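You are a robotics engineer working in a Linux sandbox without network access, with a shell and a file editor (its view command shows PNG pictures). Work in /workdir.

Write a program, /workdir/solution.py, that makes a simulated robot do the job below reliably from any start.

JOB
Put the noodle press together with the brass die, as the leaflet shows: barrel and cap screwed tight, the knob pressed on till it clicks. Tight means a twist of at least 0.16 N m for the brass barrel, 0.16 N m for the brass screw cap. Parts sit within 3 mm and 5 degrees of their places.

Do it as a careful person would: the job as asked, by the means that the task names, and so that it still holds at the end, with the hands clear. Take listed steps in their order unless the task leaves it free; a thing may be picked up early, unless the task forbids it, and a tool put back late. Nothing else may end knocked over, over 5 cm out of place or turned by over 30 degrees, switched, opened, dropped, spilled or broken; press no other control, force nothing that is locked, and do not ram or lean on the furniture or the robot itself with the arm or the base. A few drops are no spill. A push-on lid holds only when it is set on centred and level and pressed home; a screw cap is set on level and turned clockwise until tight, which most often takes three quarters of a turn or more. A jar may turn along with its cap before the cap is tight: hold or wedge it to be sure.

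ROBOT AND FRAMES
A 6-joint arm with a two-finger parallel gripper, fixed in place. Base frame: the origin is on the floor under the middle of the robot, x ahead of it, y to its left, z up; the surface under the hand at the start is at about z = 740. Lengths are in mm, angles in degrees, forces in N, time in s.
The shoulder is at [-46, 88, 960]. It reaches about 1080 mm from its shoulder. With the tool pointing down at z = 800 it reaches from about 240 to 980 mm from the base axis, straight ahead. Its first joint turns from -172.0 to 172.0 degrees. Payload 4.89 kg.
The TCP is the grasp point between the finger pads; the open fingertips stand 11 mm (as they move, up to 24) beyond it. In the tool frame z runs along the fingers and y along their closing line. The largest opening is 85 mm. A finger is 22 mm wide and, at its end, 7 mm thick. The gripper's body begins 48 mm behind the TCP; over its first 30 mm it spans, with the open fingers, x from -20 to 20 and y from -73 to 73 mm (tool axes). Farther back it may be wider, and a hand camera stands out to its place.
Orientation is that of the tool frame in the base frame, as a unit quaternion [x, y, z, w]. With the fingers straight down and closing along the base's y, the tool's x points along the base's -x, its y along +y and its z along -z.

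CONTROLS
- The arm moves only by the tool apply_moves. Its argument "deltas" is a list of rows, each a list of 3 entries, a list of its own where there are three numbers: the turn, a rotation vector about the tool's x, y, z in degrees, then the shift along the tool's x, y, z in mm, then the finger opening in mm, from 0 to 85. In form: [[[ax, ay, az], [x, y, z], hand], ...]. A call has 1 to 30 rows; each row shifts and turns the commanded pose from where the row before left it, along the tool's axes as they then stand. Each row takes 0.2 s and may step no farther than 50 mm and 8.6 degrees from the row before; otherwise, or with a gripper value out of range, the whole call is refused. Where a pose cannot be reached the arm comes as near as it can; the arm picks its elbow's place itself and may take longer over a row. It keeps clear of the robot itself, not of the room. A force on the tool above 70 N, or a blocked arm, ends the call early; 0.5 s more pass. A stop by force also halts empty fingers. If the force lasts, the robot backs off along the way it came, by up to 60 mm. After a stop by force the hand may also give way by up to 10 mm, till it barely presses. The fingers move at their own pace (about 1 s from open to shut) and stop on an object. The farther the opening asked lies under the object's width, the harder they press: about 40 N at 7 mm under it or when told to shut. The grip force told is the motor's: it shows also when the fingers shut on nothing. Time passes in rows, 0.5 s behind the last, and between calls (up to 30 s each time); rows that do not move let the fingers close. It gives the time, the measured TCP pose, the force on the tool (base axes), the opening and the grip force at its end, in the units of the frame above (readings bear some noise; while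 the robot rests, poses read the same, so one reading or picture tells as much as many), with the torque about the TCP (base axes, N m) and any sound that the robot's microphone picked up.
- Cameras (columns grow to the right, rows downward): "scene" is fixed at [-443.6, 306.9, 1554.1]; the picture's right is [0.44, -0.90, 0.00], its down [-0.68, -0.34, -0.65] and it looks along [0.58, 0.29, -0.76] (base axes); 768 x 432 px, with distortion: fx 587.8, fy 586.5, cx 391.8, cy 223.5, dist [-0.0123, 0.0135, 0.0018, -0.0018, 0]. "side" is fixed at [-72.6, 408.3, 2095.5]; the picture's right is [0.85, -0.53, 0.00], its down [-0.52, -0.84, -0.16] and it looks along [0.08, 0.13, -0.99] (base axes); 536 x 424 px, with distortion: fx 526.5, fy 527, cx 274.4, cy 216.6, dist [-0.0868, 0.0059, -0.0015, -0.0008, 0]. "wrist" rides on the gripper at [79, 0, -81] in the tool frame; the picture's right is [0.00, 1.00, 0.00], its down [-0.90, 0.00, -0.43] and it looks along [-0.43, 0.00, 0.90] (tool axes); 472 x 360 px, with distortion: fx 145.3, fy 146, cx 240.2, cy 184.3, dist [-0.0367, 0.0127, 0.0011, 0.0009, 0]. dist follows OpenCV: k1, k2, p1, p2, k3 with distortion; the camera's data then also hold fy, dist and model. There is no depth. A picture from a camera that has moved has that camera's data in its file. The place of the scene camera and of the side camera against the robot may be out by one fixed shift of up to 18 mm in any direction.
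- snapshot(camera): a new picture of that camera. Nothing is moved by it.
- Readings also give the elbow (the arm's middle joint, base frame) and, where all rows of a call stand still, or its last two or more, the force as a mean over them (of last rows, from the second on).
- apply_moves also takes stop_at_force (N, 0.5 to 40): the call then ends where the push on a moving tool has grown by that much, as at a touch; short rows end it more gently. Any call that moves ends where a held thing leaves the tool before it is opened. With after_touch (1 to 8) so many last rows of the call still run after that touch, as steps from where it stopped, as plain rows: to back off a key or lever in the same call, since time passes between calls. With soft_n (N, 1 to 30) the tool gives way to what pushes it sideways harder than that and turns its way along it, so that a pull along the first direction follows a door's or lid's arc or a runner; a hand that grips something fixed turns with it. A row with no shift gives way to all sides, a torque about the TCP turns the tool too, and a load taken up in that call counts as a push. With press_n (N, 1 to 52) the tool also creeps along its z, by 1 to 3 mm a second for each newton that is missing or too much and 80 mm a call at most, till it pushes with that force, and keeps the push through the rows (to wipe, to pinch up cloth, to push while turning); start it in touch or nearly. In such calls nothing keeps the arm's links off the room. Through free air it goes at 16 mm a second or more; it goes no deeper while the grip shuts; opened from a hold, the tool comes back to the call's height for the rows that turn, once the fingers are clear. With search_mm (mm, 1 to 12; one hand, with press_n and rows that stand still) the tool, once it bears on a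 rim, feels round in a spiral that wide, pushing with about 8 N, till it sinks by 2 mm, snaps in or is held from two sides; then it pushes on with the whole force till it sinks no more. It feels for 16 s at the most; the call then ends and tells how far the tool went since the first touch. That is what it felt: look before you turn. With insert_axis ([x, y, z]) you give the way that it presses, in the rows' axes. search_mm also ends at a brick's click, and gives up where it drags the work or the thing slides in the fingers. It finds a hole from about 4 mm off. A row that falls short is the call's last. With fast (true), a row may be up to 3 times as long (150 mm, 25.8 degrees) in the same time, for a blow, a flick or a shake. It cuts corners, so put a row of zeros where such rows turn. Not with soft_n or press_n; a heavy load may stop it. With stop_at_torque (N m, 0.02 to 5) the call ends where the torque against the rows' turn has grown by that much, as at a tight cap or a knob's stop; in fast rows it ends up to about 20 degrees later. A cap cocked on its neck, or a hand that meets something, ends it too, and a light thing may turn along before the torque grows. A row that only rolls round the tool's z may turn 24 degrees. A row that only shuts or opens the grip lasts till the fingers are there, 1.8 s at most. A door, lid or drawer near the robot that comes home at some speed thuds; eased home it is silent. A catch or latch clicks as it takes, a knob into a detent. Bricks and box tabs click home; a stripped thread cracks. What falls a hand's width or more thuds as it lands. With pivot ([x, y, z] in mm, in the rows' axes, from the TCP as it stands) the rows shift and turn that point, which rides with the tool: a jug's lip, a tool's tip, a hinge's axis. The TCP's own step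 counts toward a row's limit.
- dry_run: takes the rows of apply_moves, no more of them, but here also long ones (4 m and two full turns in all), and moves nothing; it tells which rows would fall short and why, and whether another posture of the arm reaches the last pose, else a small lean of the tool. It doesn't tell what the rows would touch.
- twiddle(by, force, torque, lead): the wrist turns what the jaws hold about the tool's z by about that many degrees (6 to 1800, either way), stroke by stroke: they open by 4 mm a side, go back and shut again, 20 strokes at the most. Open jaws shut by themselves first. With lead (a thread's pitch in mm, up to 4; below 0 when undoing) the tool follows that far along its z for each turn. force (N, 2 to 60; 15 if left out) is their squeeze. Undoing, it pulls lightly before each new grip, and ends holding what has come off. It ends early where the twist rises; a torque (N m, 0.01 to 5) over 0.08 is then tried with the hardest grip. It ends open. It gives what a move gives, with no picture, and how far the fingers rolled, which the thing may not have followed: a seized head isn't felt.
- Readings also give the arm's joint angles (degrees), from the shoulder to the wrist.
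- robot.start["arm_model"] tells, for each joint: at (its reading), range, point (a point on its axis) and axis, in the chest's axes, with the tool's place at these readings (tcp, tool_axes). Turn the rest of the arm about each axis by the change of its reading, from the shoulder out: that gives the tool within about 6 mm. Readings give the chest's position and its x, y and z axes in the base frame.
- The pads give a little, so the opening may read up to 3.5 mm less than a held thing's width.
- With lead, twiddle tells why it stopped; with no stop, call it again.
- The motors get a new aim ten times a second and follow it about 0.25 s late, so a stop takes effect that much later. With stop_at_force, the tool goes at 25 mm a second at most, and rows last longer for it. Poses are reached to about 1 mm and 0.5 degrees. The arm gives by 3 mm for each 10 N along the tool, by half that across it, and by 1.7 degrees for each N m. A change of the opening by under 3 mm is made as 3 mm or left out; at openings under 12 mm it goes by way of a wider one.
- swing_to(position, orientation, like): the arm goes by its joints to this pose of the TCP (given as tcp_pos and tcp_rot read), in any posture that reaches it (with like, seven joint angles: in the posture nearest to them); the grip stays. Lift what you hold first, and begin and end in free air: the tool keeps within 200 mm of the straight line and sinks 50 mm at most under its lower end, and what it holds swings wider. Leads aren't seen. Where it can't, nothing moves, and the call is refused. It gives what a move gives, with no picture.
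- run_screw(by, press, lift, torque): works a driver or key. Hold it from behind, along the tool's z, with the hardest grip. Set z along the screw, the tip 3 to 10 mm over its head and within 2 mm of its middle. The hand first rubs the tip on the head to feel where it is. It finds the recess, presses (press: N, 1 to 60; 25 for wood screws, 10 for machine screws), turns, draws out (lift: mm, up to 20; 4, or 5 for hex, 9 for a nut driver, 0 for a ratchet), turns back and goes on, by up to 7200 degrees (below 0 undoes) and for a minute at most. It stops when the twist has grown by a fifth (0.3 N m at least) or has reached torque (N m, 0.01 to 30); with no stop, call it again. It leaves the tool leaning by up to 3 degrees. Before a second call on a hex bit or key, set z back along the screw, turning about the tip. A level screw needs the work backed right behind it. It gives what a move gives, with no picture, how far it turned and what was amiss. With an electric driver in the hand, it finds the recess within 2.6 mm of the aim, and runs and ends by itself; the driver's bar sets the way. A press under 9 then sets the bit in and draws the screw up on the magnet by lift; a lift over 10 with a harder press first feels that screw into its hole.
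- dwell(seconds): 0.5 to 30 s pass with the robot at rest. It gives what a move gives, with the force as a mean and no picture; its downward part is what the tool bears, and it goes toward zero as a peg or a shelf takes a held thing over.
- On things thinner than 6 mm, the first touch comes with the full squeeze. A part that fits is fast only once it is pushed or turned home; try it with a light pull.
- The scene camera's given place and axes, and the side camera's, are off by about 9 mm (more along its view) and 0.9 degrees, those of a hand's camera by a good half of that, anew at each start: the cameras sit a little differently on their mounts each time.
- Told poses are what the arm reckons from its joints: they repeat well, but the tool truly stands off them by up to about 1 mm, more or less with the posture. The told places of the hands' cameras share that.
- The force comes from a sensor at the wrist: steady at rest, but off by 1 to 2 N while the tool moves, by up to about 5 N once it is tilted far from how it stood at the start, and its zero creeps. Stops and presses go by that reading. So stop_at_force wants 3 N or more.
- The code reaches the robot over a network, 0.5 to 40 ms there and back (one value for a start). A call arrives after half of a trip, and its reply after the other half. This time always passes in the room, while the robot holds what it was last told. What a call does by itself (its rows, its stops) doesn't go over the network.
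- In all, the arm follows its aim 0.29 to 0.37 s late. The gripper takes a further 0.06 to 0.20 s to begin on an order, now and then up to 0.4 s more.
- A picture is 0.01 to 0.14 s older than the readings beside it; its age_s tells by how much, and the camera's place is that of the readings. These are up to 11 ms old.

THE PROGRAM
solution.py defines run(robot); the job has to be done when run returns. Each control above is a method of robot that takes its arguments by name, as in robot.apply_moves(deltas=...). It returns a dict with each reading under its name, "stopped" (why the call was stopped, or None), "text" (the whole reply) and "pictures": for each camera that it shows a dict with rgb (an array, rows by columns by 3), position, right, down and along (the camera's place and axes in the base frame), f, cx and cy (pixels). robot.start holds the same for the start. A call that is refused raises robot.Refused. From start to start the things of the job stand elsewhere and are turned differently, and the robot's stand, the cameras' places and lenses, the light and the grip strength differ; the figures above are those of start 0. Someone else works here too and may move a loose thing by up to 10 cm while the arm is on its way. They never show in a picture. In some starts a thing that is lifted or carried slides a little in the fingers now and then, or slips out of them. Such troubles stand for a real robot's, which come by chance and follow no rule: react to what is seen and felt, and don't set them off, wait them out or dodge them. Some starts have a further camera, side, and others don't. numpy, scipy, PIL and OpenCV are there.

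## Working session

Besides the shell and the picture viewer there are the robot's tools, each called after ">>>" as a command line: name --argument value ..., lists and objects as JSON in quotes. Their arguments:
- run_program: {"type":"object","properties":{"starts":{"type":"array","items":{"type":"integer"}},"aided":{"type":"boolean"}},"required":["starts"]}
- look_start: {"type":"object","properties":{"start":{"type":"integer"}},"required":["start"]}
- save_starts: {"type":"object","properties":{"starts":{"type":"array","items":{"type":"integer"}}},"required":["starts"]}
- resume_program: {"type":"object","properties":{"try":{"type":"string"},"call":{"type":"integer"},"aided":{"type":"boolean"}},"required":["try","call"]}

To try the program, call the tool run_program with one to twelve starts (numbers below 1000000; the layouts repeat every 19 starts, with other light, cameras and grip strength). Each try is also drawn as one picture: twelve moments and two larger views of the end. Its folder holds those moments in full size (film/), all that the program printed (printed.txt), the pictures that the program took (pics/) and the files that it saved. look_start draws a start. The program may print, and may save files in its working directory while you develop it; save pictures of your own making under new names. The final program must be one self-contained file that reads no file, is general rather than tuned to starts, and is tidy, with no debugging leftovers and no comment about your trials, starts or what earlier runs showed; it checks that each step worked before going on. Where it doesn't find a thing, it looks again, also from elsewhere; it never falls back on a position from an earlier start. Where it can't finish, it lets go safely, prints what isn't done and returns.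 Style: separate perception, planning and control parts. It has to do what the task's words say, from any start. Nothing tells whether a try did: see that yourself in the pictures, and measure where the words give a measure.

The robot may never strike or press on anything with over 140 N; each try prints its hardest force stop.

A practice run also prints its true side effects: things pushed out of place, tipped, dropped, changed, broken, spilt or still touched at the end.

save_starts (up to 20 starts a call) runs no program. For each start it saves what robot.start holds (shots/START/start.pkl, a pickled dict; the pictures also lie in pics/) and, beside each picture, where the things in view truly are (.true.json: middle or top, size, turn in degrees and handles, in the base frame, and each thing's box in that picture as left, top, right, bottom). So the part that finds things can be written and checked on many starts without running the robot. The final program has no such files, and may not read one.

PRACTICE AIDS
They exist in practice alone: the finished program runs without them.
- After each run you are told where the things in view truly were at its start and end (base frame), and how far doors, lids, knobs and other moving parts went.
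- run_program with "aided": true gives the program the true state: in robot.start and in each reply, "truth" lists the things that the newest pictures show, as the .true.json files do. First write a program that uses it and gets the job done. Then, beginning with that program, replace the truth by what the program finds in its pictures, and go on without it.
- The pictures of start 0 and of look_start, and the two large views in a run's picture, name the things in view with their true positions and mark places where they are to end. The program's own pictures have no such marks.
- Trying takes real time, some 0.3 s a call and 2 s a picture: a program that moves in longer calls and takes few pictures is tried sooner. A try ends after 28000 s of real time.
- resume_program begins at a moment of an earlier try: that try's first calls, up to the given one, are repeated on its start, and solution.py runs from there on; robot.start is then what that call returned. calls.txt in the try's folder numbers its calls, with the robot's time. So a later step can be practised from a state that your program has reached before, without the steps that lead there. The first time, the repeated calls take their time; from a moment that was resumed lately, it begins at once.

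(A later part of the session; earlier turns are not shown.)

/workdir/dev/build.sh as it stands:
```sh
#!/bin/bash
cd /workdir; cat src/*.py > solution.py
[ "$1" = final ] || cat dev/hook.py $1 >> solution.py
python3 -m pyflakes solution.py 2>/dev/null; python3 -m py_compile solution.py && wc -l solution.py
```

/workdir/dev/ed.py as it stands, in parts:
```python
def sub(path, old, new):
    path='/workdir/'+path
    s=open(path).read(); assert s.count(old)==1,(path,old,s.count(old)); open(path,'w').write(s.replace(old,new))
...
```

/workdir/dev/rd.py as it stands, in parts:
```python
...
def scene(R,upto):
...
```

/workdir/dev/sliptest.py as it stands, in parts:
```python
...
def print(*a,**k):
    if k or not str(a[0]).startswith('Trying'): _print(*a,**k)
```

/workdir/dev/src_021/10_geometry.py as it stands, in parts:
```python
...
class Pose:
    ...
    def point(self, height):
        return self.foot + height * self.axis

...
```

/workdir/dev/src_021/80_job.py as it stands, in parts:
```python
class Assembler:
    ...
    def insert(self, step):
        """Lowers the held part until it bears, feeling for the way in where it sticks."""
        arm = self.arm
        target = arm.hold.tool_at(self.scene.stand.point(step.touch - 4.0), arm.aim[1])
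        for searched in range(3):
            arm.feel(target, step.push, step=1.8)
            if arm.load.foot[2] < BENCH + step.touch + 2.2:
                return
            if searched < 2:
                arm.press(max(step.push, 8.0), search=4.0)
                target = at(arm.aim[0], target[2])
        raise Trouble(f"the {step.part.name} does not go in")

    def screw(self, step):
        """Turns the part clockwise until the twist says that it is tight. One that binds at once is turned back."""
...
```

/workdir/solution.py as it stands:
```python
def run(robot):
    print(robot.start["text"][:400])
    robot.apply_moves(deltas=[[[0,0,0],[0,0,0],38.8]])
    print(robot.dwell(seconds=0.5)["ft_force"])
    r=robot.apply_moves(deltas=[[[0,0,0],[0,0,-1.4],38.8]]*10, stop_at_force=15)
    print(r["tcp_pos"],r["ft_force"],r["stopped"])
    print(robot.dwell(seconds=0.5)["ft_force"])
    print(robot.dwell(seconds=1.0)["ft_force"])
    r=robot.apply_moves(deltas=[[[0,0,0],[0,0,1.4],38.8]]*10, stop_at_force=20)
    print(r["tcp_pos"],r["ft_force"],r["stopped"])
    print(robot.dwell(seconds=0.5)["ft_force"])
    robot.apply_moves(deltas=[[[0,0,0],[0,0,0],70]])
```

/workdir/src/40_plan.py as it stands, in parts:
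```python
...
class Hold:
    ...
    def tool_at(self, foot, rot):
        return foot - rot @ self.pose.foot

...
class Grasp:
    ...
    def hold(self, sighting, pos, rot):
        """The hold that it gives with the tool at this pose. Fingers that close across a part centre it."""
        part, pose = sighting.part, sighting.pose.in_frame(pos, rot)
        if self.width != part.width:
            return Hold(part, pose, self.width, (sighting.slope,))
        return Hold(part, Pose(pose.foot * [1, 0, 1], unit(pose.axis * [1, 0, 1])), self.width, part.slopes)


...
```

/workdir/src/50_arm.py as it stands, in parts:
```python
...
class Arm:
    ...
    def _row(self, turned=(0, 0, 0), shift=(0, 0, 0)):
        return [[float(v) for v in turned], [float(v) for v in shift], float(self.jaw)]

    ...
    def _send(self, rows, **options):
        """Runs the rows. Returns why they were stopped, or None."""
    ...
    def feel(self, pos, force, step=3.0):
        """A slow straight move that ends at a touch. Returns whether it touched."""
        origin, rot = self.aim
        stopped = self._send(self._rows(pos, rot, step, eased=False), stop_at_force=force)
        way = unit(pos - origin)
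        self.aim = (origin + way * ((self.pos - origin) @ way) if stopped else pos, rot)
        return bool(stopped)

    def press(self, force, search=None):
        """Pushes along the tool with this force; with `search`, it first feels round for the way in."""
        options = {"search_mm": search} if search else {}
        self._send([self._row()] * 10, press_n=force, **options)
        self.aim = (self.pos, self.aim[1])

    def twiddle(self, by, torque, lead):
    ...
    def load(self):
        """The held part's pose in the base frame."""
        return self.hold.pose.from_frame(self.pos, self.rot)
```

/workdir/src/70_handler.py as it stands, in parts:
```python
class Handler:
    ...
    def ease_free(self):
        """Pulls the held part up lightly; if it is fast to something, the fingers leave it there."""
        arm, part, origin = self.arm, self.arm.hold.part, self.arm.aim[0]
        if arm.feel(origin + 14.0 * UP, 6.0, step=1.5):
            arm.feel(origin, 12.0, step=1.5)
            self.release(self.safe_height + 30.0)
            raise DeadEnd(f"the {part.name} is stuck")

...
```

```bash
cd /workdir && python3 - <<'E'
import sys
sys.path.insert(0,'dev')
from ed import *
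sub('src/50_arm.py','''        """Pushes along the tool with this force; with `search`, it first feels round for the way in."""
        options = {"search_mm": search} if search else {}
        self._send([self._row()] * 10, press_n=force, **options)
        self.aim = (self.pos, self.aim[1])
''','''        """Pushes along the tool with this force. With `search` it feels for the way in, and tells if it found it."""
        options = {"search_mm": search} if search else {}
        stopped = self._send([self._row()] * 10, press_n=force, **options)
        self.aim = (self.pos, self.aim[1])
        return "held from two sides" in (stopped or "")
''')
sub('src/80_job.py','''        """Lowers the held part until it bears, feeling for the way in where it sticks."""
        arm = self.arm
        target = arm.hold.tool_at(self.scene.stand.point(step.touch - 4.0), arm.aim[1])
        for searched in range(3):
            arm.feel(target, step.push, step=1.8)
            if arm.load.foot[2] < BENCH + step.touch + 2.2:
                return
            if searched < 2:
                arm.press(max(step.push, 8.0), search=4.0)
                target = at(arm.aim[0], target[2])
''','''        """Lowers the held part until it bears, feeling for the way in where it sticks.

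        A part that is felt to be in its seat may seem a little high, as it can have slid in the fingers."""
        arm, seated = self.arm, False
        target = arm.hold.tool_at(self.scene.stand.point(step.touch - 4.0), arm.aim[1])
        for searched in range(3):
            arm.feel(target, step.push, step=1.8)
            if arm.load.foot[2] < BENCH + step.touch + (6.0 if seated else 2.2):
                return
            if searched < 2:
                seated = arm.press(max(step.push, 8.0), search=4.0)
                target = at(arm.aim[0], target[2])
''')
sub('src/70_handler.py','if arm.feel(origin + 14.0 * UP, 6.0, step=1.5):','if arm.feel(origin + 14.0 * UP, 14.0, step=1.5):')
E
cat src/60_lookout.py src/26_scene.py src/28_hand.py; dev/build.sh
```

```text
class Lookout:
    """Takes the hand camera about the bench and keeps the scene up to date."""

    def __init__(self, arm, cameras):
        self.arm, self.kin = arm, arm.kin
        self.fixed_cameras = [name for name in cameras if name != "wrist"]
        self.mount, self.tint, self.scene = np.zeros(6), None, None

    def view(self):
        arm = self.arm
        return View(arm.picture("wrist"), self.mount, placed(hand_spheres(arm.opening), arm.pos, arm.rot), self.tint)

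    def stand_guesses(self):
        """Where the fixed cameras, and the hand's from where it is, show the stand; the likeliest first."""
        views = [View(self.arm.picture(name)) for name in self.fixed_cameras] + [self.view()]
        found = [(likeness(view, STAND, s.pose), s.values) for view in views for s in proposals(view, STAND)]
        return [at(values, BENCH) for _, values in sorted(found, key=lambda item: -item[0])]

    def circle_stand(self, place):
        """Views of the stand from all round and from straight above, following it as they show it."""
        arm, views = self.arm, []
        for index, (spin, out, z) in enumerate(((-90, 190, HIGH), (0, 190, HIGH), (90, 190, HIGH),
                                                (130, 0, LOW), (0, 0, LOW), (-130, 0, LOW))):
            rot = pointing_down(self.kin.yaw(place, spin))
            pos = at(place, z) + (out - CAMERA_OUT) * rot[:, 0]
            if index == 0:
                arm.move(self.kin.within_reach(at(arm.pos, TOP), arm.rot))
                arm.move(self.kin.within_reach(at(pos, TOP), rot), rot)
            arm.move(self.kin.within_reach(pos, rot), rot)
            if index == 0:
                self.tint = tint_round(self.view(), place)
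            view = self.view()
            seen = max(proposals(view, STAND), key=lambda s: likeness(view, STAND, s.pose), default=None)
            if seen and span(seen.values, place) < (30.0 if views else 150.0):
                views.append(view)
                place = at(seen.values, BENCH)
            elif len(views) < index or index > 2:
                return None
        return views, place

    def get_bearings(self):
        """Finds the stand, calibrates the hand camera on it and takes stock of the bench."""
        for attempt in range(8):
            self.tint = None
            guesses = self.stand_guesses()
            if not guesses:
                self.arm.rise_to(TOP + 60.0)
                rot = pointing_down(self.kin.yaw(self.arm.pos, (0, 90, -90, 150)[attempt % 4]))
                self.arm.move(self.kin.within_reach(self.arm.pos, rot), rot)
                continue
            circled = self.circle_stand(guesses[attempt // 2 % len(guesses)])
            if circled:
                views, place = circled
                mount, stand, agrees = calibrate(views, place)
                if agrees > 0.8 - 0.04 * attempt:
                    self.mount, self.scene = mount, Scene(stand)
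                    for view in views:
                        self.scene.track(view)
                    for view in views:
                        self.scene.chart(view)
                    return
        raise DeadEnd("the stand was not found")

    def planner(self, opening=None, without=None):
        return Planner(self.kin, Room(self.scene, without), opening or self.arm.opening, self.arm.hold)

    def travel(self, pos, rot):
        """Goes to the pose by a clear route. Returns whether it got there."""
        arm = self.arm
        try:
            for via_pos, via_rot in self.planner(max(arm.opening, arm.jaw)).route(arm.aim, (pos, rot)):
                if np.linalg.norm(via_pos - arm.aim[0]) > 2.0 or not np.allclose(via_rot, arm.aim[1], atol=0.02):
                    arm.move(via_pos, via_rot)
        except NoWay:
            return False
        return np.linalg.norm(arm.pos - pos) < 6.0 and np.linalg.norm(turn_between(rot, arm.rot)) < 3.0

    def look(self, chart=True):
        """Takes a picture and brings the scene up to date with what it shows beside the hand and its load."""
        view = self.view()
        beside = view.without(self.arm.hold.part, self.arm.load) if self.arm.hold else view
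        self.scene.track(beside)
        if chart:
            self.scene.chart(beside)
        return view

    def look_down_on(self, point, z, spin=0.0, then_over=False):
        """A view from over the point; None if the hand has no room there."""
        planner = self.planner()
        pos, rot = planner.look_pose(point, z, self.arm.yaw, spin, then_over)
        return self.look() if planner.margin(pos, rot) >= 0.0 and self.travel(pos, rot) else None

    def search(self, part, radius):
        """Looks over the bench in a ring round the stand, until the part shows."""
        centre = self.scene.stand.foot
        for angle in bearing(self.kin.base - centre) + np.array([0.0, 55.0, 110.0, -55.0, -110.0, 180.0]):
            point = centre + radius * heading(angle)
            if span(point, self.kin.base) < 350.0:
                continue
            planner = self.planner()
            pos, rot = planner.look_pose(point, HIGH, angle)
            if planner.margin(pos, rot) > 5.0 and self.travel(pos, rot):
                self.look()
                guess = self.scene.best().get(part)
                if guess and guess.belief > 0.5:
                    return

    def locate(self, part):
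        """Finds a loose part and measures its place from straight above."""
        self.arm.jaw = 85.0
        radii = [180.0, 330.0, 480.0, 120.0, 260.0, 400.0]
        for attempt in range(1, 28):
            guess = self.scene.best().get(part)
            if guess is None or guess.belief < 0.25 or attempt % 4 == 0:
                if not radii:
                    break
                self.search(part, radii.pop(0))
                continue
            z = LOW + 0.4 * max(part.height - 75.0, 0.0) + (20.0 if attempt % 2 == 0 else 0.0)
            view = self.look_down_on(guess.values, z, spin=(0.0, 0.0, 0.0, 90.0, -90.0)[attempt % 5])
            if view is None:
                guess.belief = 0.0
                continue
            found, quality = self.scene.measure(view, guess)
            if quality > max(1.35 - 0.05 * attempt, 1.0):
                return found
        raise DeadEnd(f"the {part.name} was not found")

    def measure_stand(self, view):
        """The stand's pose; None if the view does not show it where it was thought to be."""
        if self.arm.hold:
            view = view.without(self.arm.hold.part, self.arm.load)
        sighting = Sighting(STAND, 90.0, at(self.scene.stand.foot, 0.0)).refit(view)
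        return sighting.pose if sighting.agrees > 0.6 else None

    def sight_stand(self, z):
        """Measures the stand's place from straight above, seeking it if it has been moved. Returns that view."""
        arm = self.arm
        for _ in range(5):
            view = self.look_down_on(self.scene.stand.foot, z, then_over=True)
            stand = view and self.measure_stand(view)
            if stand is None:
                self.search(STAND, 150.0)
                continue
            self.scene.stand, off = stand, at(stand.foot - view.position, 0.0)
            if np.linalg.norm(off) < 45.0 or not self.kin.reaches(arm.pos + off, arm.rot):
                return view
        raise Trouble("the stand was not found again")


class Scene:
    """What the hand camera has shown: where the loose parts are, and where the bench is bare."""

    CELL, CELLS = 4.0, 340

    def __init__(self, stand):
        self.stand = stand
        self.loose = [STAND] + [step.part for step in STEPS]
        self.mounted = []
        self.sightings, self.doubted, self.recent = [], [], []
        self.corner = stand.foot[:2] - self.CELL * self.CELLS / 2.0
        x, y = self.corner[:, None, None] + self.CELL * np.indices((self.CELLS, self.CELLS))
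        self.grid = np.dstack([x, y, np.full(x.shape, BENCH)])
        self.bare, self.steepness = np.zeros(x.shape, bool), np.full(x.shape, 0.3)

    def track(self, view):
        """Weighs the sightings so far against a new view, and adds what it suggests."""
        self.recent = self.recent[-5:] + [view]
        for sighting in self.sightings:
            sighting.weigh(view)
        for part in self.loose:
            for sighting in proposals(view, part):
                for earlier in self.recent:
                    sighting.weigh(earlier)
                self.sightings.append(sighting)
        kept = []
        for sighting in sorted(self.sightings, key=lambda s: -s.belief):
            if sighting.belief > 0.15 and not any(sighting.repeats(other) for other in kept):
                kept.append(sighting)
        self.sightings = kept
        stand = self.best().get(STAND)
        if stand and stand.belief > 0.4 and span(stand.values, self.stand.foot) > 6.0:
            self.stand = stand.pose

    def best(self):
        """The likeliest sighting of each loose part, no two in one place."""
        chosen = {}
        for sighting in sorted(self.sightings, key=lambda s: -s.belief * 0.5 ** sum(map(s.repeats, self.doubted))):
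            if sighting.part not in chosen and all(
                    span(sighting.values, other.values) > 0.7 * (sighting.part.radius + other.part.radius)
                    for other in chosen.values()):
                chosen[sighting.part] = sighting
        return chosen

    def measure(self, view, guess):
        """The part's exact pose in a view from straight above a guess, and how well the view bears it out (0 to 2)."""
        near = [s.refit(view) for s in self.sightings if s.part is guess.part and span(s.values, guess.values) < 30.0]
        rated = [(s, s.agrees + min(likeness(view, s.part, s.pose) or 0.0, 0.2 + s.agrees)) for s in near]
        return max(rated, key=lambda item: item[1] + item[0].belief, default=(None, 0.0))

    def solids(self):
        """The parts whose places are known, as (part, pose)."""
        known = [(part, s.pose) for part, s in self.best().items() if part is not STAND and s.belief > 0.25]
        known += [(step.part, Pose(self.stand.point(step.top - step.part.height), UP)) for step in self.mounted]
        return known + [(STAND, self.stand)]

    def chart(self, view):
        """Notes where the view shows wood or known parts, unless a steeper view has shown the place.

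        Bench that was bare stays so when a shadow falls on it."""
        bare = view.classes["wood"] > 0.5
        for part, pose in self.solids():
            bare |= cover(view, part, pose)
        pixels, sight = view.project(self.grid), view.position - self.grid
        steepness = sight[..., 2] / np.linalg.norm(sight, axis=2)
        shown = (sample(view.clear, pixels) > 0.9) & (steepness > np.maximum(self.steepness - 0.05, 0.3))
        shaded = self.bare & (sample(view.classes["shade"], pixels) > 0.5)
        self.bare[shown] = (shaded | (sample(bare.astype(np.float32), pixels) > 0.5))[shown]
        self.steepness[shown] = steepness[shown]

    def remove(self, sighting):
        """The part has been picked up from there."""
        self.loose.remove(sighting.part)
        self.sightings = [s for s in self.sightings
                          if s.part is not sighting.part and span(s.values, sighting.values) > sighting.part.radius]

    def restore(self, part, sighting=None):
        """The part is loose again; the sighting tells where, if that is known."""
        if part not in self.loose:
            self.loose.append(part)
        self.recent = []
        if sighting:
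            self.sightings.insert(0, sighting)


# ----------------------------------------------------------------------------
# Planning
# ----------------------------------------------------------------------------

CAMERA_OUT = 79.0


def hand_spheres(opening):
    """The hand as spheres (x, y, z, radius) in the tool frame."""
    half, tip = opening / 2.0, finger_reach(opening)
    finger = [(x, half + 3.5, tip - back, 4.5) for x in (-7.5, 0.0, 7.5) for back in (4.0, 10.0)]
    finger += [(x, half + side, tip - back, radius) for x in (-6.0, 6.0) for side, back, radius in
               ((5.0, 18.0, 6.5), (6.5, 27.0, 7.5), (8.0, 36.0, 9.0), (20.0, 46.0, 12.0))]
    finger += [(x, y, z, radius) for x in (-8.0, 8.0) for y, z, radius in
               ((half + 3.0, tip - 48.0, 12.0), (half / 2 + 8.0, tip - 62.0, 13.0),
                (max(half + 20.0, 48.0), -50.0, 13.0), (max(half + 16.0, 50.0), -70.0, 15.0))]
    finger += [(0.0, 18.0, -68.0, 21.0), (0.0, 38.0, -75.0, 20.0)]
    body = [(0, 0, -70, 22), (0, 0, -110, 42), (0, 0, -150, 42), (0, 0, -195, 42), (-47, 0, -102, 29),
            (84, 0, -92, 23), (56, 0, -108, 13)]
    return np.array(finger + [(x, -y, z, r) for x, y, z, r in finger] + body, float)


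def part_spheres(part, pose):
    spheres = []
    for piece in part.pieces:
        heights, radius = [h for h, _ in piece], max(r for _, r in piece)
        inset = min(radius / 2.0, np.ptp(heights) / 2.0)
        for height in np.linspace(min(heights) + inset, max(heights) - inset, int(np.ptp(heights) / radius) + 1):
            spheres.append(np.r_[pose.point(height), radius + 1.0])
    return np.array(spheres)


def placed(spheres, pos, rot):
    return np.column_stack([pos + spheres[:, :3] @ rot.T, spheres[:, 3]])


class Room:
    """Free space over the bench. Known parts are solids; whatever else hides the wood may be tall."""

    EDGE, RISE, TALLEST = 55.0, 2.0, 275.0

    def __init__(self, scene, without=None):
        hidden = ndimage.binary_opening(~scene.bare, np.ones((2, 2)))
        self.outside = scene.CELL * (ndimage.distance_transform_edt(~hidden)
                                     - ndimage.distance_transform_edt(hidden) - np.where(hidden, -0.5, 0.5))
        self.corner, self.cell = scene.corner, scene.CELL
        self.solids = [(part, pose) for part, pose in scene.solids() if part is not without]
        self.solids.append((Part("neck", "brass", (((0, 44), (70, 44)), ((70, 26), (NECK[0], 26)))), scene.stand))
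        self.cylinders = np.array([
            np.r_[pose.foot, pose.axis, piece[0][0], piece[-1][0], max(r for _, r in piece)]
            for part, pose in self.solids for piece in part.pieces])

    def clearance(self, spheres):
        """The smallest gap between these spheres and anything that stands on the bench."""
        cells = (spheres[:, :2] - self.corner).T / self.cell
        aside, height = ndimage.map_coordinates(self.outside, cells, order=1, mode="nearest"), spheres[:, 2] - BENCH
        slanted = (self.RISE * aside + height - self.EDGE) / np.hypot(self.RISE, 1.0)
        unknown = np.max([aside, slanted, height - self.TALLEST], axis=0)
        foot, axis, (low, high, radius) = self.cylinders[:, :3], self.cylinders[:, 3:6], self.cylinders[:, 6:].T
        offset = spheres[:, None, :3] - foot
        along = np.sum(offset * axis, axis=2)
        out = np.linalg.norm(offset - along[..., None] * axis, axis=2) - radius
        beyond = np.maximum(low - along, along - high)
        known = np.hypot(np.maximum(out, 0), np.maximum(beyond, 0)) + np.minimum(np.maximum(out, beyond), 0)
        return float(np.min(np.minimum(unknown, known.min(axis=1)) - spheres[:, 3]))


1781 solution.py
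```

>>> run_program --starts '[133,135,136,137,138,139,140,141,142,143,144,145]'

```text
start 133: the program ran to its end; ended at 633 s after 232 calls; force stops 0; side effects: none; picture: runs/040_start133/film.png
truly, at the start (base frame, mm): press stand middle [8.0, 659.0, 781.0], turned 98.0 degrees; brass noodle die middle [-111.0, 538.0, 745.0], turned 77.0 degrees; plunger middle [154.0, 582.0, 794.0], turned 55.0 degrees; brass barrel middle [-186.0, 743.0, 768.0], turned -98.0 degrees; brass screw cap middle [18.0, 487.0, 747.0], turned 57.0 degrees; red knob middle [282.0, 558.0, 755.0], turned -11.0 degrees; long green strip middle [368.0, 640.0, 764.0], turned 90.0 degrees; long green strip middle [404.0, 640.0, 764.0], turned 90.0 degrees; long green strip middle [440.0, 640.0, 764.0], turned 90.0 degrees; noodle press leaflet middle [112.0, 891.0, 873.0], turned -2.0 degrees; slotted pan middle [600.0, 640.0, 754.0], turned 0.0 degrees
truly, at the end (base frame, mm): press stand middle [8.0, 659.0, 781.0], turned 97.0 degrees; brass noodle die middle [8.0, 659.0, 823.0], turned 71.0 degrees; plunger middle [8.0, 659.0, 882.0], turned -129.0 degrees; brass barrel middle [8.0, 659.0, 856.0], turned -130.0 degrees; brass screw cap middle [8.0, 659.0, 892.0], turned 62.0 degrees; red knob middle [8.0, 659.0, 939.0], turned 60.0 degrees; noodle press leaflet middle [112.0, 891.0, 873.0], turned -2.0 degrees; steel ribbon die middle [-170.0, 645.0, 745.0], turned 0.0 degrees
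Trying again: the plunger slipped out of the fingers.
Trying again: the plunger slipped out of the fingers.
The noodle press is put together.

start 135: the program ran to its end; ended at 523 s after 178 calls; force stops 0; side effects: none; picture: runs/040_start135/film.png
truly, at the start (base frame, mm): press stand middle [522.0, 543.0, 781.0], turned -152.0 degrees; brass noodle die middle [502.0, 869.0, 745.0], turned -8.0 degrees; plunger middle [728.0, 470.0, 794.0], turned 45.0 degrees; brass barrel middle [556.0, 707.0, 777.0], turned -29.0 degrees; brass screw cap middle [375.0, 649.0, 747.0], turned -54.0 degrees; red knob middle [591.0, 382.0, 755.0], turned -178.0 degrees; long green strip middle [783.0, 334.0, 764.0], turned 45.0 degrees; long green strip middle [809.0, 308.0, 764.0], turned 45.0 degrees; long green strip middle [834.0, 283.0, 764.0], turned 45.0 degrees
truly, at the end (base frame, mm): press stand middle [522.0, 543.0, 781.0], turned -163.0 degrees; brass noodle die middle [522.0, 543.0, 823.0], turned 136.0 degrees; plunger middle [522.0, 544.0, 882.0], turned 55.0 degrees; brass barrel middle [522.0, 543.0, 856.0], turned -9.0 degrees; brass screw cap middle [522.0, 543.0, 892.0], turned -43.0 degrees; red knob middle [522.0, 544.0, 939.0], turned -164.0 degrees; steel ribbon die middle [407.0, 718.0, 745.0], turned -45.0 degrees; noodle press leaflet middle [786.0, 746.0, 873.0], turned -56.0 degrees
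Trying again: the barrel is not where it was seen.
The noodle press is put together.

start 136: the program ran to its end; ended at 501 s after 176 calls; force stops 0; side effects: none; picture: runs/040_start136/film.png
truly, at the start (base frame, mm): press stand middle [823.0, 182.0, 781.0], turned -2.0 degrees; brass noodle die middle [621.0, 254.0, 745.0], turned 171.0 degrees; plunger middle [711.0, 3.0, 794.0], turned -171.0 degrees; brass barrel middle [699.0, 245.0, 777.0], turned -15.0 degrees; brass screw cap middle [886.0, 36.0, 747.0], turned -155.0 degrees; red knob middle [958.0, 119.0, 755.0], turned -40.0 degrees; dough trough middle [390.0, 315.0, 775.0], turned 2.0 degrees; steel ribbon die middle [630.0, 145.0, 745.0], turned 0.0 degrees
truly, at the end (base frame, mm): press stand middle [823.0, 182.0, 781.0], turned -16.0 degrees; brass noodle die middle [823.0, 182.0, 823.0], turned 150.0 degrees; plunger middle [823.0, 182.0, 882.0], turned -162.0 degrees; brass barrel middle [823.0, 182.0, 856.0], turned -33.0 degrees; brass screw cap middle [823.0, 182.0, 892.0], turned -144.0 degrees; red knob middle [823.0, 182.0, 939.0], turned 65.0 degrees; noodle press leaflet middle [844.0, 439.0, 873.0], turned -9.0 degrees; steel ribbon die middle [630.0, 145.0, 745.0], turned 0.0 degrees
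Trying again: the knob slid in the fingers.
The noodle press is put together.

start 137: the program ran to its end; ended at 542 s after 186 calls; force stops 0; side effects: none; picture: runs/040_start137/film.png
truly, at the start (base frame, mm): press stand middle [7.0, 769.0, 781.0], turned 5.0 degrees; brass noodle die middle [-147.0, 670.0, 745.0], turned -30.0 degrees; plunger middle [186.0, 770.0, 794.0], turned -179.0 degrees; brass barrel middle [-192.0, 830.0, 768.0], turned -156.0 degrees; brass screw cap middle [170.0, 686.0, 747.0], turned 151.0 degrees; red knob middle [245.0, 732.0, 755.0], turned 89.0 degrees
truly, at the end (base frame, mm): press stand middle [7.0, 770.0, 781.0], turned 1.0 degrees; brass noodle die middle [7.0, 770.0, 823.0], turned -25.0 degrees; plunger middle [7.0, 770.0, 882.0], turned -173.0 degrees; brass barrel middle [7.0, 770.0, 856.0], turned 98.0 degrees; brass screw cap middle [7.0, 770.0, 892.0], turned 168.0 degrees; red knob middle [7.0, 770.0, 939.0], turned 108.0 degrees; noodle press leaflet middle [-12.0, 1026.0, 873.0], turned 3.0 degrees; steel ribbon die middle [-170.0, 745.0, 745.0], turned 0.0 degrees
The noodle press is put together.

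start 138: the program ran to its end; ended at 660 s after 265 calls; force stops 0; side effects: none; picture: runs/040_start138/film.png
truly, at the start (base frame, mm): press stand middle [47.0, 783.0, 781.0], turned 7.0 degrees; brass noodle die middle [-132.0, 890.0, 745.0], turned -90.0 degrees; plunger middle [66.0, 595.0, 794.0], turned -150.0 degrees; brass barrel middle [-94.0, 661.0, 768.0], turned 129.0 degrees; brass screw cap middle [268.0, 852.0, 747.0], turned 119.0 degrees; red knob middle [168.0, 686.0, 755.0], turned -116.0 degrees; steel ribbon die middle [-120.0, 745.0, 745.0], turned 0.0 degrees
truly, at the end (base frame, mm): press stand middle [46.0, 784.0, 781.0], turned -1.0 degrees; brass noodle die middle [47.0, 784.0, 823.0], turned 133.0 degrees; plunger middle [47.0, 784.0, 882.0], turned -143.0 degrees; brass barrel middle [46.0, 784.0, 856.0], turned -26.0 degrees; brass screw cap middle [46.0, 784.0, 892.0], turned -163.0 degrees; red knob middle [47.0, 784.0, 939.0], turned -105.0 degrees; noodle press leaflet middle [48.0, 1057.0, 873.0], turned -3.0 degrees; steel ribbon die middle [-120.0, 745.0, 745.0], turned 0.0 degrees
Trying again: the barrel slid in the fingers.
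Trying again: the barrel slipped out of the fingers.
Trying again: the plunger slipped out of the fingers.
Trying again: the plunger slid in the fingers.
The noodle press is put together.

start 139: the program ran to its end; ended at 552 s after 189 calls; force stops 0; side effects: none; picture: runs/040_start139/film.png
truly, at the start (base frame, mm): press stand middle [490.0, 516.0, 781.0], turned -41.0 degrees; brass noodle die middle [409.0, 366.0, 745.0], turned 161.0 degrees; plunger middle [345.0, 432.0, 794.0], turned -82.0 degrees; brass barrel middle [418.0, 711.0, 768.0], turned -140.0 degrees; brass screw cap middle [527.0, 285.0, 747.0], turned 24.0 degrees; red knob middle [732.0, 316.0, 755.0], turned 80.0 degrees; long green strip middle [748.0, 228.0, 764.0], turned 45.0 degrees; long green strip middle [774.0, 202.0, 764.0], turned 45.0 degrees
truly, at the end (base frame, mm): press stand middle [489.0, 515.0, 781.0], turned -44.0 degrees; brass noodle die middle [490.0, 515.0, 823.0], turned 176.0 degrees; plunger middle [490.0, 516.0, 882.0], turned -89.0 degrees; brass barrel middle [489.0, 515.0, 856.0], turned 32.0 degrees; brass screw cap middle [489.0, 515.0, 892.0], turned 48.0 degrees; red knob middle [490.0, 516.0, 939.0], turned 155.0 degrees; steel ribbon die middle [371.0, 612.0, 745.0], turned -45.0 degrees; noodle press leaflet middle [755.0, 617.0, 873.0], turned -33.0 degrees
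The noodle press is put together.

start 140: the program ran to its end; ended at 664 s after 264 calls; force stops 0; side effects: none; picture: runs/040_start140/film.png
truly, at the start (base frame, mm): press stand middle [82.0, 742.0, 781.0], turned -23.0 degrees; brass noodle die middle [11.0, 531.0, 745.0], turned -21.0 degrees; plunger middle [248.0, 741.0, 794.0], turned -52.0 degrees; brass barrel middle [109.0, 570.0, 768.0], turned -135.0 degrees; brass screw cap middle [295.0, 545.0, 747.0], turned -80.0 degrees; red knob middle [235.0, 653.0, 755.0], turned -26.0 degrees; long green strip middle [418.0, 690.0, 764.0], turned 90.0 degrees; long green strip middle [454.0, 690.0, 764.0], turned 90.0 degrees
truly, at the end (base frame, mm): press stand middle [81.0, 741.0, 781.0], turned -26.0 degrees; brass noodle die middle [81.0, 742.0, 823.0], turned -127.0 degrees; plunger middle [81.0, 742.0, 882.0], turned -44.0 degrees; brass barrel middle [81.0, 741.0, 856.0], turned 81.0 degrees; brass screw cap middle [81.0, 741.0, 892.0], turned -43.0 degrees; red knob middle [81.0, 742.0, 939.0], turned -4.0 degrees; noodle press leaflet middle [210.0, 969.0, 873.0], turned 1.0 degrees; steel ribbon die middle [-120.0, 695.0, 745.0], turned 0.0 degrees
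Trying again: the brass die slipped out of the fingers.
Trying again: the brass die slipped out of the fingers.
Trying again: the barrel slid in the fingers.
Trying again: the cap is not where it was seen.
The noodle press is put together.

start 141: the program ran to its end; ended at 527 s after 187 calls; force stops 0; side effects: none; picture: runs/040_start141/film.png
truly, at the start (base frame, mm): press stand middle [46.0, 749.0, 781.0], turned -9.0 degrees; brass noodle die middle [-3.0, 606.0, 745.0], turned 103.0 degrees; plunger middle [301.0, 858.0, 794.0], turned -91.0 degrees; brass barrel middle [-155.0, 788.0, 768.0], turned -36.0 degrees; brass screw cap middle [76.0, 515.0, 747.0], turned 161.0 degrees; red knob middle [116.0, 614.0, 755.0], turned -43.0 degrees; long green strip middle [418.0, 690.0, 764.0], turned 90.0 degrees; long green strip middle [454.0, 690.0, 764.0], turned 90.0 degrees
truly, at the end (base frame, mm): press stand middle [46.0, 749.0, 781.0], turned -10.0 degrees; brass noodle die middle [46.0, 749.0, 823.0], turned 99.0 degrees; plunger middle [46.0, 750.0, 882.0], turned 171.0 degrees; brass barrel middle [46.0, 749.0, 856.0], turned 90.0 degrees; brass screw cap middle [46.0, 749.0, 892.0], turned 172.0 degrees; red knob middle [46.0, 750.0, 939.0], turned -34.0 degrees; noodle press leaflet middle [23.0, 977.0, 873.0], turned 9.0 degrees; steel ribbon die middle [-120.0, 695.0, 745.0], turned 0.0 degrees
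The noodle press is put together.

start 142: the program ran to its end; ended at 550 s after 203 calls; force stops 0; side effects: none; picture: runs/040_start142/film.png
truly, at the start (base frame, mm): press stand middle [453.0, 532.0, 781.0], turned 48.0 degrees; brass noodle die middle [408.0, 233.0, 745.0], turned -152.0 degrees; plunger middle [419.0, 361.0, 794.0], turned 165.0 degrees; brass barrel middle [354.0, 705.0, 768.0], turned -30.0 degrees; brass screw cap middle [354.0, 450.0, 747.0], turned -2.0 degrees; red knob middle [514.0, 370.0, 755.0], turned -153.0 degrees; long green strip middle [728.0, 177.0, 764.0], turned 45.0 degrees; long green strip middle [703.0, 202.0, 764.0], turned 45.0 degrees; long green strip middle [677.0, 228.0, 764.0], turned 45.0 degrees; slotted pan middle [841.0, 64.0, 754.0], turned -45.0 degrees
truly, at the end (base frame, mm): press stand middle [454.0, 532.0, 781.0], turned 45.0 degrees; brass noodle die middle [454.0, 531.0, 823.0], turned -130.0 degrees; plunger middle [454.0, 532.0, 882.0], turned 172.0 degrees; brass barrel middle [454.0, 532.0, 856.0], turned -153.0 degrees; brass screw cap middle [454.0, 532.0, 892.0], turned -38.0 degrees; red knob middle [454.0, 532.0, 939.0], turned -137.0 degrees; noodle press leaflet middle [655.0, 692.0, 873.0], turned -41.0 degrees; steel ribbon die middle [300.0, 612.0, 745.0], turned -45.0 degrees
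Trying again: the barrel slid in the fingers.
The noodle press is put together.

start 143: the program ran to its end; ended at 623 s after 233 calls; force stops 0; side effects: none; picture: runs/040_start143/film.png
truly, at the start (base frame, mm): press stand middle [81.0, 739.0, 781.0], turned -75.0 degrees; brass noodle die middle [-68.0, 585.0, 745.0], turned 146.0 degrees; plunger middle [44.0, 601.0, 794.0], turned -94.0 degrees; brass barrel middle [-84.0, 786.0, 768.0], turned 57.0 degrees; brass screw cap middle [249.0, 720.0, 747.0], turned 62.0 degrees; red knob middle [169.0, 610.0, 755.0], turned -17.0 degrees
truly, at the end (base frame, mm): press stand middle [80.0, 739.0, 781.0], turned -77.0 degrees; brass noodle die middle [81.0, 739.0, 823.0], turned 133.0 degrees; plunger middle [81.0, 740.0, 882.0], turned -103.0 degrees; brass barrel middle [80.0, 739.0, 856.0], turned -83.0 degrees; brass screw cap middle [80.0, 739.0, 892.0], turned 76.0 degrees; red knob middle [81.0, 740.0, 939.0], turned 15.0 degrees; noodle press leaflet middle [87.0, 952.0, 873.0], turned 1.0 degrees; steel ribbon die middle [-170.0, 695.0, 745.0], turned 0.0 degrees; long green strip middle [368.0, 690.0, 764.0], turned 90.0 degrees
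Trying again: the knob is not where it was seen.
Trying again: the knob slid in the fingers.
Trying again: the knob slid in the fingers.
The noodle press is put together.

start 144: the program ran to its end; ended at 725 s after 279 calls; force stops 0; side effects: none; picture: runs/040_start144/film.png
truly, at the start (base frame, mm): press stand middle [111.0, 839.0, 781.0], turned -27.0 degrees; brass noodle die middle [-2.0, 695.0, 745.0], turned -88.0 degrees; plunger middle [319.0, 823.0, 794.0], turned -110.0 degrees; brass barrel middle [-44.0, 875.0, 768.0], turned -75.0 degrees; brass screw cap middle [99.0, 601.0, 747.0], turned -47.0 degrees; red knob middle [266.0, 675.0, 755.0], turned -103.0 degrees; long green strip middle [418.0, 790.0, 764.0], turned 90.0 degrees; long green strip middle [454.0, 790.0, 764.0], turned 90.0 degrees
truly, at the end (base frame, mm): press stand middle [110.0, 839.0, 781.0], turned -28.0 degrees; brass noodle die middle [110.0, 839.0, 823.0], turned -125.0 degrees; plunger middle [111.0, 839.0, 882.0], turned -89.0 degrees; brass barrel middle [110.0, 839.0, 856.0], turned 21.0 degrees; brass screw cap middle [110.0, 839.0, 892.0], turned 169.0 degrees; red knob middle [111.0, 839.0, 939.0], turned 87.0 degrees; noodle press leaflet middle [130.0, 1101.0, 873.0], turned 0.0 degrees; steel ribbon die middle [-120.0, 795.0, 745.0], turned 0.0 degrees; long green strip middle [418.0, 790.0, 764.0], turned 90.0 degrees
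Trying again: the barrel slipped out of the fingers.
Trying again: the knob slipped out of the fingers.
Trying again: the knob slipped out of the fingers.
Trying again: the knob slipped out of the fingers.
The noodle press is put together.

start 145: the program ran to its end; ended at 495 s after 171 calls; force stops 0; side effects: none; picture: runs/040_start145/film.png
truly, at the start (base frame, mm): press stand middle [491.0, 449.0, 781.0], turned -45.0 degrees; brass noodle die middle [437.0, 612.0, 745.0], turned -142.0 degrees; plunger middle [602.0, 343.0, 794.0], turned -111.0 degrees; brass barrel middle [400.0, 321.0, 768.0], turned -64.0 degrees; brass screw cap middle [342.0, 476.0, 747.0], turned 38.0 degrees; red knob middle [644.0, 283.0, 755.0], turned -108.0 degrees; long green strip middle [713.0, 192.0, 764.0], turned 45.0 degrees; long green strip middle [738.0, 167.0, 764.0], turned 45.0 degrees; long green strip middle [764.0, 142.0, 764.0], turned 45.0 degrees
truly, at the end (base frame, mm): press stand middle [492.0, 448.0, 781.0], turned -49.0 degrees; brass noodle die middle [491.0, 448.0, 823.0], turned -159.0 degrees; plunger middle [492.0, 448.0, 882.0], turned -103.0 degrees; brass barrel middle [492.0, 448.0, 856.0], turned 165.0 degrees; brass screw cap middle [492.0, 448.0, 892.0], turned 28.0 degrees; red knob middle [492.0, 448.0, 939.0], turned -88.0 degrees; noodle press leaflet middle [667.0, 625.0, 873.0], turned -45.0 degrees; steel ribbon die middle [336.0, 576.0, 745.0], turned -45.0 degrees
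The noodle press is put together.
```

```bash
cd /workdir && for r in runs/040_*; do echo "== $r twists: $(grep -c 'twist at the wrist rose' $r/log.txt) heard: $(grep -o "heard: [a-z ]*" $r/log.txt | sort | uniq -c | tr '\n' ';') tops: $(grep ' press_home ' $r/log.txt | awk '{print $(NF-1)}' | tr '\n' ' ') $(grep -c 'search_mm' $r/log.txt) search $(grep -c NOWAY $r/log.txt) noway $(grep -c Traceback $r/log.txt) tb"; done
```

```text
== runs/040_start133 twists: 2 heard:       1 heard: snap;      1 heard: thud; tops: 87.4 152.7 195.5 158.9 213.9  0 search 0 noway 0 tb
== runs/040_start135 twists: 2 heard:       1 heard: snap; tops: 88.0 153.1 196.1 159.3 214.4  0 search 0 noway 0 tb
== runs/040_start136 twists: 2 heard:       1 heard: snap; tops: 87.4 152.4 195.6 158.5 213.7  0 search 0 noway 0 tb
== runs/040_start137 twists: 2 heard:       1 heard: snap; tops: 88.3 153.7 196.7 159.8 214.9  0 search 0 noway 0 tb
== runs/040_start138 twists: 2 heard:       1 heard: snap; tops: 87.1 152.4 195.2 158.7 213.5  0 search 0 noway 0 tb
== runs/040_start139 twists: 2 heard:       1 heard: snap; tops: 87.3 152.3 195.2 158.9 213.4  1 search 0 noway 0 tb
== runs/040_start140 twists: 2 heard:       1 heard: snap; tops: 87.5 152.7 195.5 158.9 214.0  0 search 0 noway 0 tb
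== runs/040_start141 twists: 2 heard:       1 heard: snap; tops: 87.4 152.4 195.6 158.8 213.5  0 search 0 noway 0 tb
== runs/040_start142 twists: 2 heard:       1 heard: snap; tops: 87.4 152.8 195.5 158.8 213.7  0 search 0 noway 0 tb
== runs/040_start143 twists: 2 heard:       1 heard: snap; tops: 87.6 152.7 195.4 159.0 213.9  0 search 0 noway 0 tb
== runs/040_start144 twists: 2 heard:       1 heard: snap;      1 heard: thud; tops: 87.4 152.5 195.1 158.6 213.5  0 search 0 noway 0 tb
== runs/040_start145 twists: 2 heard:       1 heard: snap; tops: 87.5 152.6 195.4 159.1 213.6  0 search 0 noway 0 tb
```

```bash
cd /workdir && cp -r src dev/src_040 && dev/build.sh final && awk 'length>120{print FILENAME": "FNR": "length}' solution.py; grep -n "#" solution.py | grep -v '^[0-9]*:# ---' ; grep -n "open(\|truth\|pickle\|print(" solution.py; python3 - <<'E'
import ast,re
s=open('/workdir/solution.py').read()
t=ast.parse(s)
names=set()
for n in ast.walk(t):
    if isinstance(n,(ast.FunctionDef,ast.ClassDef)): names.add(n.name)
for n in t.body:
    if isinstance(n,ast.Assign):
        for x in ast.walk(n.targets[0]):
            if isinstance(x,ast.Name): names.add(x.id)
print([n for n in names if len(re.findall(r'\b'+n+r'\b',s))<2])
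E
```

```text
1691 solution.py
33:# The parts and the leaflet's steps. Lengths in mm, angles in degrees.
42:    pinch: float = 0.0          # height at which it is gripped
43:    width: float = 0.0          # its width there
44:    slopes: tuple = (90.0,)     # how its axis can slope when it rests on the bench
45:    side_pinch: float = None    # another height at which to grip it when it has toppled
46:    rod: bool = False           # its last piece is a polished rod, which mirrors the bench
47:    hollow: tuple = None        # two radii between which its foot shows a dark hollow
48:    rim: tuple = None           # height and radius of a thin brass ring that faces up
82:    clear: float        # the top of what is already there
83:    touch: float        # the part's foot where it first bears
84:    top: float          # its top when it is home
85:    push: float         # force that ends the descent
86:    lead: float = 0.0   # pitch, if it is screwed
87:    press: float = 5.0  # force on its top at the end
88:    aside: float = 0.0  # how far from the axis the top can be touched
90:    over_rod: bool = False  # it goes over the plunger's rod while that can still lean
105:TWIST = 0.24    # N m; half as much again as counts as tight
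117:# Geometry
196:# Perception
750:# Planning
819:    # The robot's body stands behind the shoulder: at these swivels the upper arm may rise to these angles.
821:    SIDEWAYS = 54.0     # leaning farther toward the arm's plane, the hand camera meets the wrist
905:    pose: Pose                  # in the tool frame
906:    width: float                # between the fingers
907:    slopes: tuple               # the rests in which it may be put down
908:    seen: np.ndarray = None     # how the camera saw it when it was gripped
933:    above: np.ndarray   # where the straight approach begins
1141:# Control
1421:        self.failed = []            # grasps that the hand did not get to, or on which it met something
1422:        self.slide_limit = 2.6      # pixels
1423:        self.safe_height = BENCH    # above this the hand is free to move aside
1659:                    print(f"Trying again: {trouble}.")
1669:            print(f"While clearing the hand: {trouble}.")
1675:            print(f"While drawing back: {trouble}.")
1689:        print(f"Stopped: {error}. Not fitted: {', '.join(step.part.name for step in STEPS if step not in done)}.")
1691:        print("The noodle press is put together.")
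[]
```

```bash
cd /workdir && grep -h -B2 -A3 "thud" runs/040_start133/log.txt runs/040_start144/log.txt | cut -c1-230; grep -h "TROUBLE" runs/040_*/log.txt | cut -c1-150
```

```text
 297.4 locate #104 p26 plunger 90.0 [154.7, 582.4, 0.0] 1.0 None
 308.5 pick #111 p28 12.0 [-0.2, -0.0, 104.2] pitch 0.06 spin 0.3
 310.2    # 112 apply_moves {} [154.4, 582.2, 1010.6] F [0.1, 0.0, -0.4] Tz -0.01 o 0.0 stopped in row 7: the held thing left the tool; the commande ['heard: thud']
 310.2 assemble/bring #112 p28 TROUBLE Trouble the plunger slipped out of the fingers
 315.8 search #117 p29 plunger 180.0
 321.3 locate #120 p30 plunger -9.4 [238.3, 503.1, 328.1] 0.63 None
--
 499.4 locate #161 p37 knob 90.0 [266.6, 674.7, 0.0] 1.0 None
 510.7 pick #168 p39 39.6 [0.3, 0.0, 30.9] pitch 0.16 spin -0.1
 512.6    # 169 apply_moves {} [266.8, 674.7, 980.4] F [0.3, 0.2, -0.1] Tz -0.03 o 27.2 stopped in row 8: the held thing left the tool; the commande ['heard: thud']
 512.6 assemble/bring #169 p39 TROUBLE Trouble the knob slipped out of the fingers
 518.0 search #174 p40 knob 180.0
 522.8 locate #177 p41 knob -90.0 [235.9, 697.8, 0.0] 1.0 None
 310.2 assemble/bring #112 p28 TROUBLE Trouble the plunger slipped out of the fingers
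 343.5 assemble/set_down #128 p32 TROUBLE Trouble the plunger slipped out of the fingers
 134.6 assemble/pick #68 p19 TROUBLE Trouble the barrel is not where it was seen
 441.9 assemble/bring #142 p33 TROUBLE Trouble the knob slid in the fingers
 174.5 assemble/bring #89 p24 TROUBLE Trouble the barrel slid in the fingers
 204.4 assemble/bring #107 p27 TROUBLE Trouble the barrel slipped out of the fingers
 359.6 assemble/pick #149 p36 TROUBLE Trouble the plunger slipped out of the fingers
 400.9 assemble/bring #174 p44 TROUBLE Trouble the plunger slid in the fingers
  60.0 assemble/bring #29 p12 TROUBLE Trouble the brass die slipped out of the fingers
  86.5 assemble/bring #46 p16 TROUBLE Trouble the brass die slipped out of the fingers
 264.5 assemble/bring #140 p36 TROUBLE Trouble the barrel slid in the fingers
 474.9 assemble/pick #208 p48 TROUBLE Trouble the cap is not where it was seen
 143.7 assemble/bring #74 p21 TROUBLE Trouble the barrel slid in the fingers
 503.5 assemble/pick #164 p37 TROUBLE Trouble the knob is not where it was seen
 528.3 assemble/bring #180 p42 TROUBLE Trouble the knob slid in the fingers
 562.5 assemble/bring #199 p46 TROUBLE Trouble the knob slid in the fingers
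 109.5 assemble/pick #55 p17 TROUBLE Trouble the barrel slipped out of the fingers
 512.6 assemble/bring #169 p39 TROUBLE Trouble the knob slipped out of the fingers
 575.2 assemble/set_down #200 p46 TROUBLE Trouble the knob slipped out of the fingers
 606.0 assemble/set_down #216 p50 TROUBLE Trouble the knob slipped out of the fingers
```

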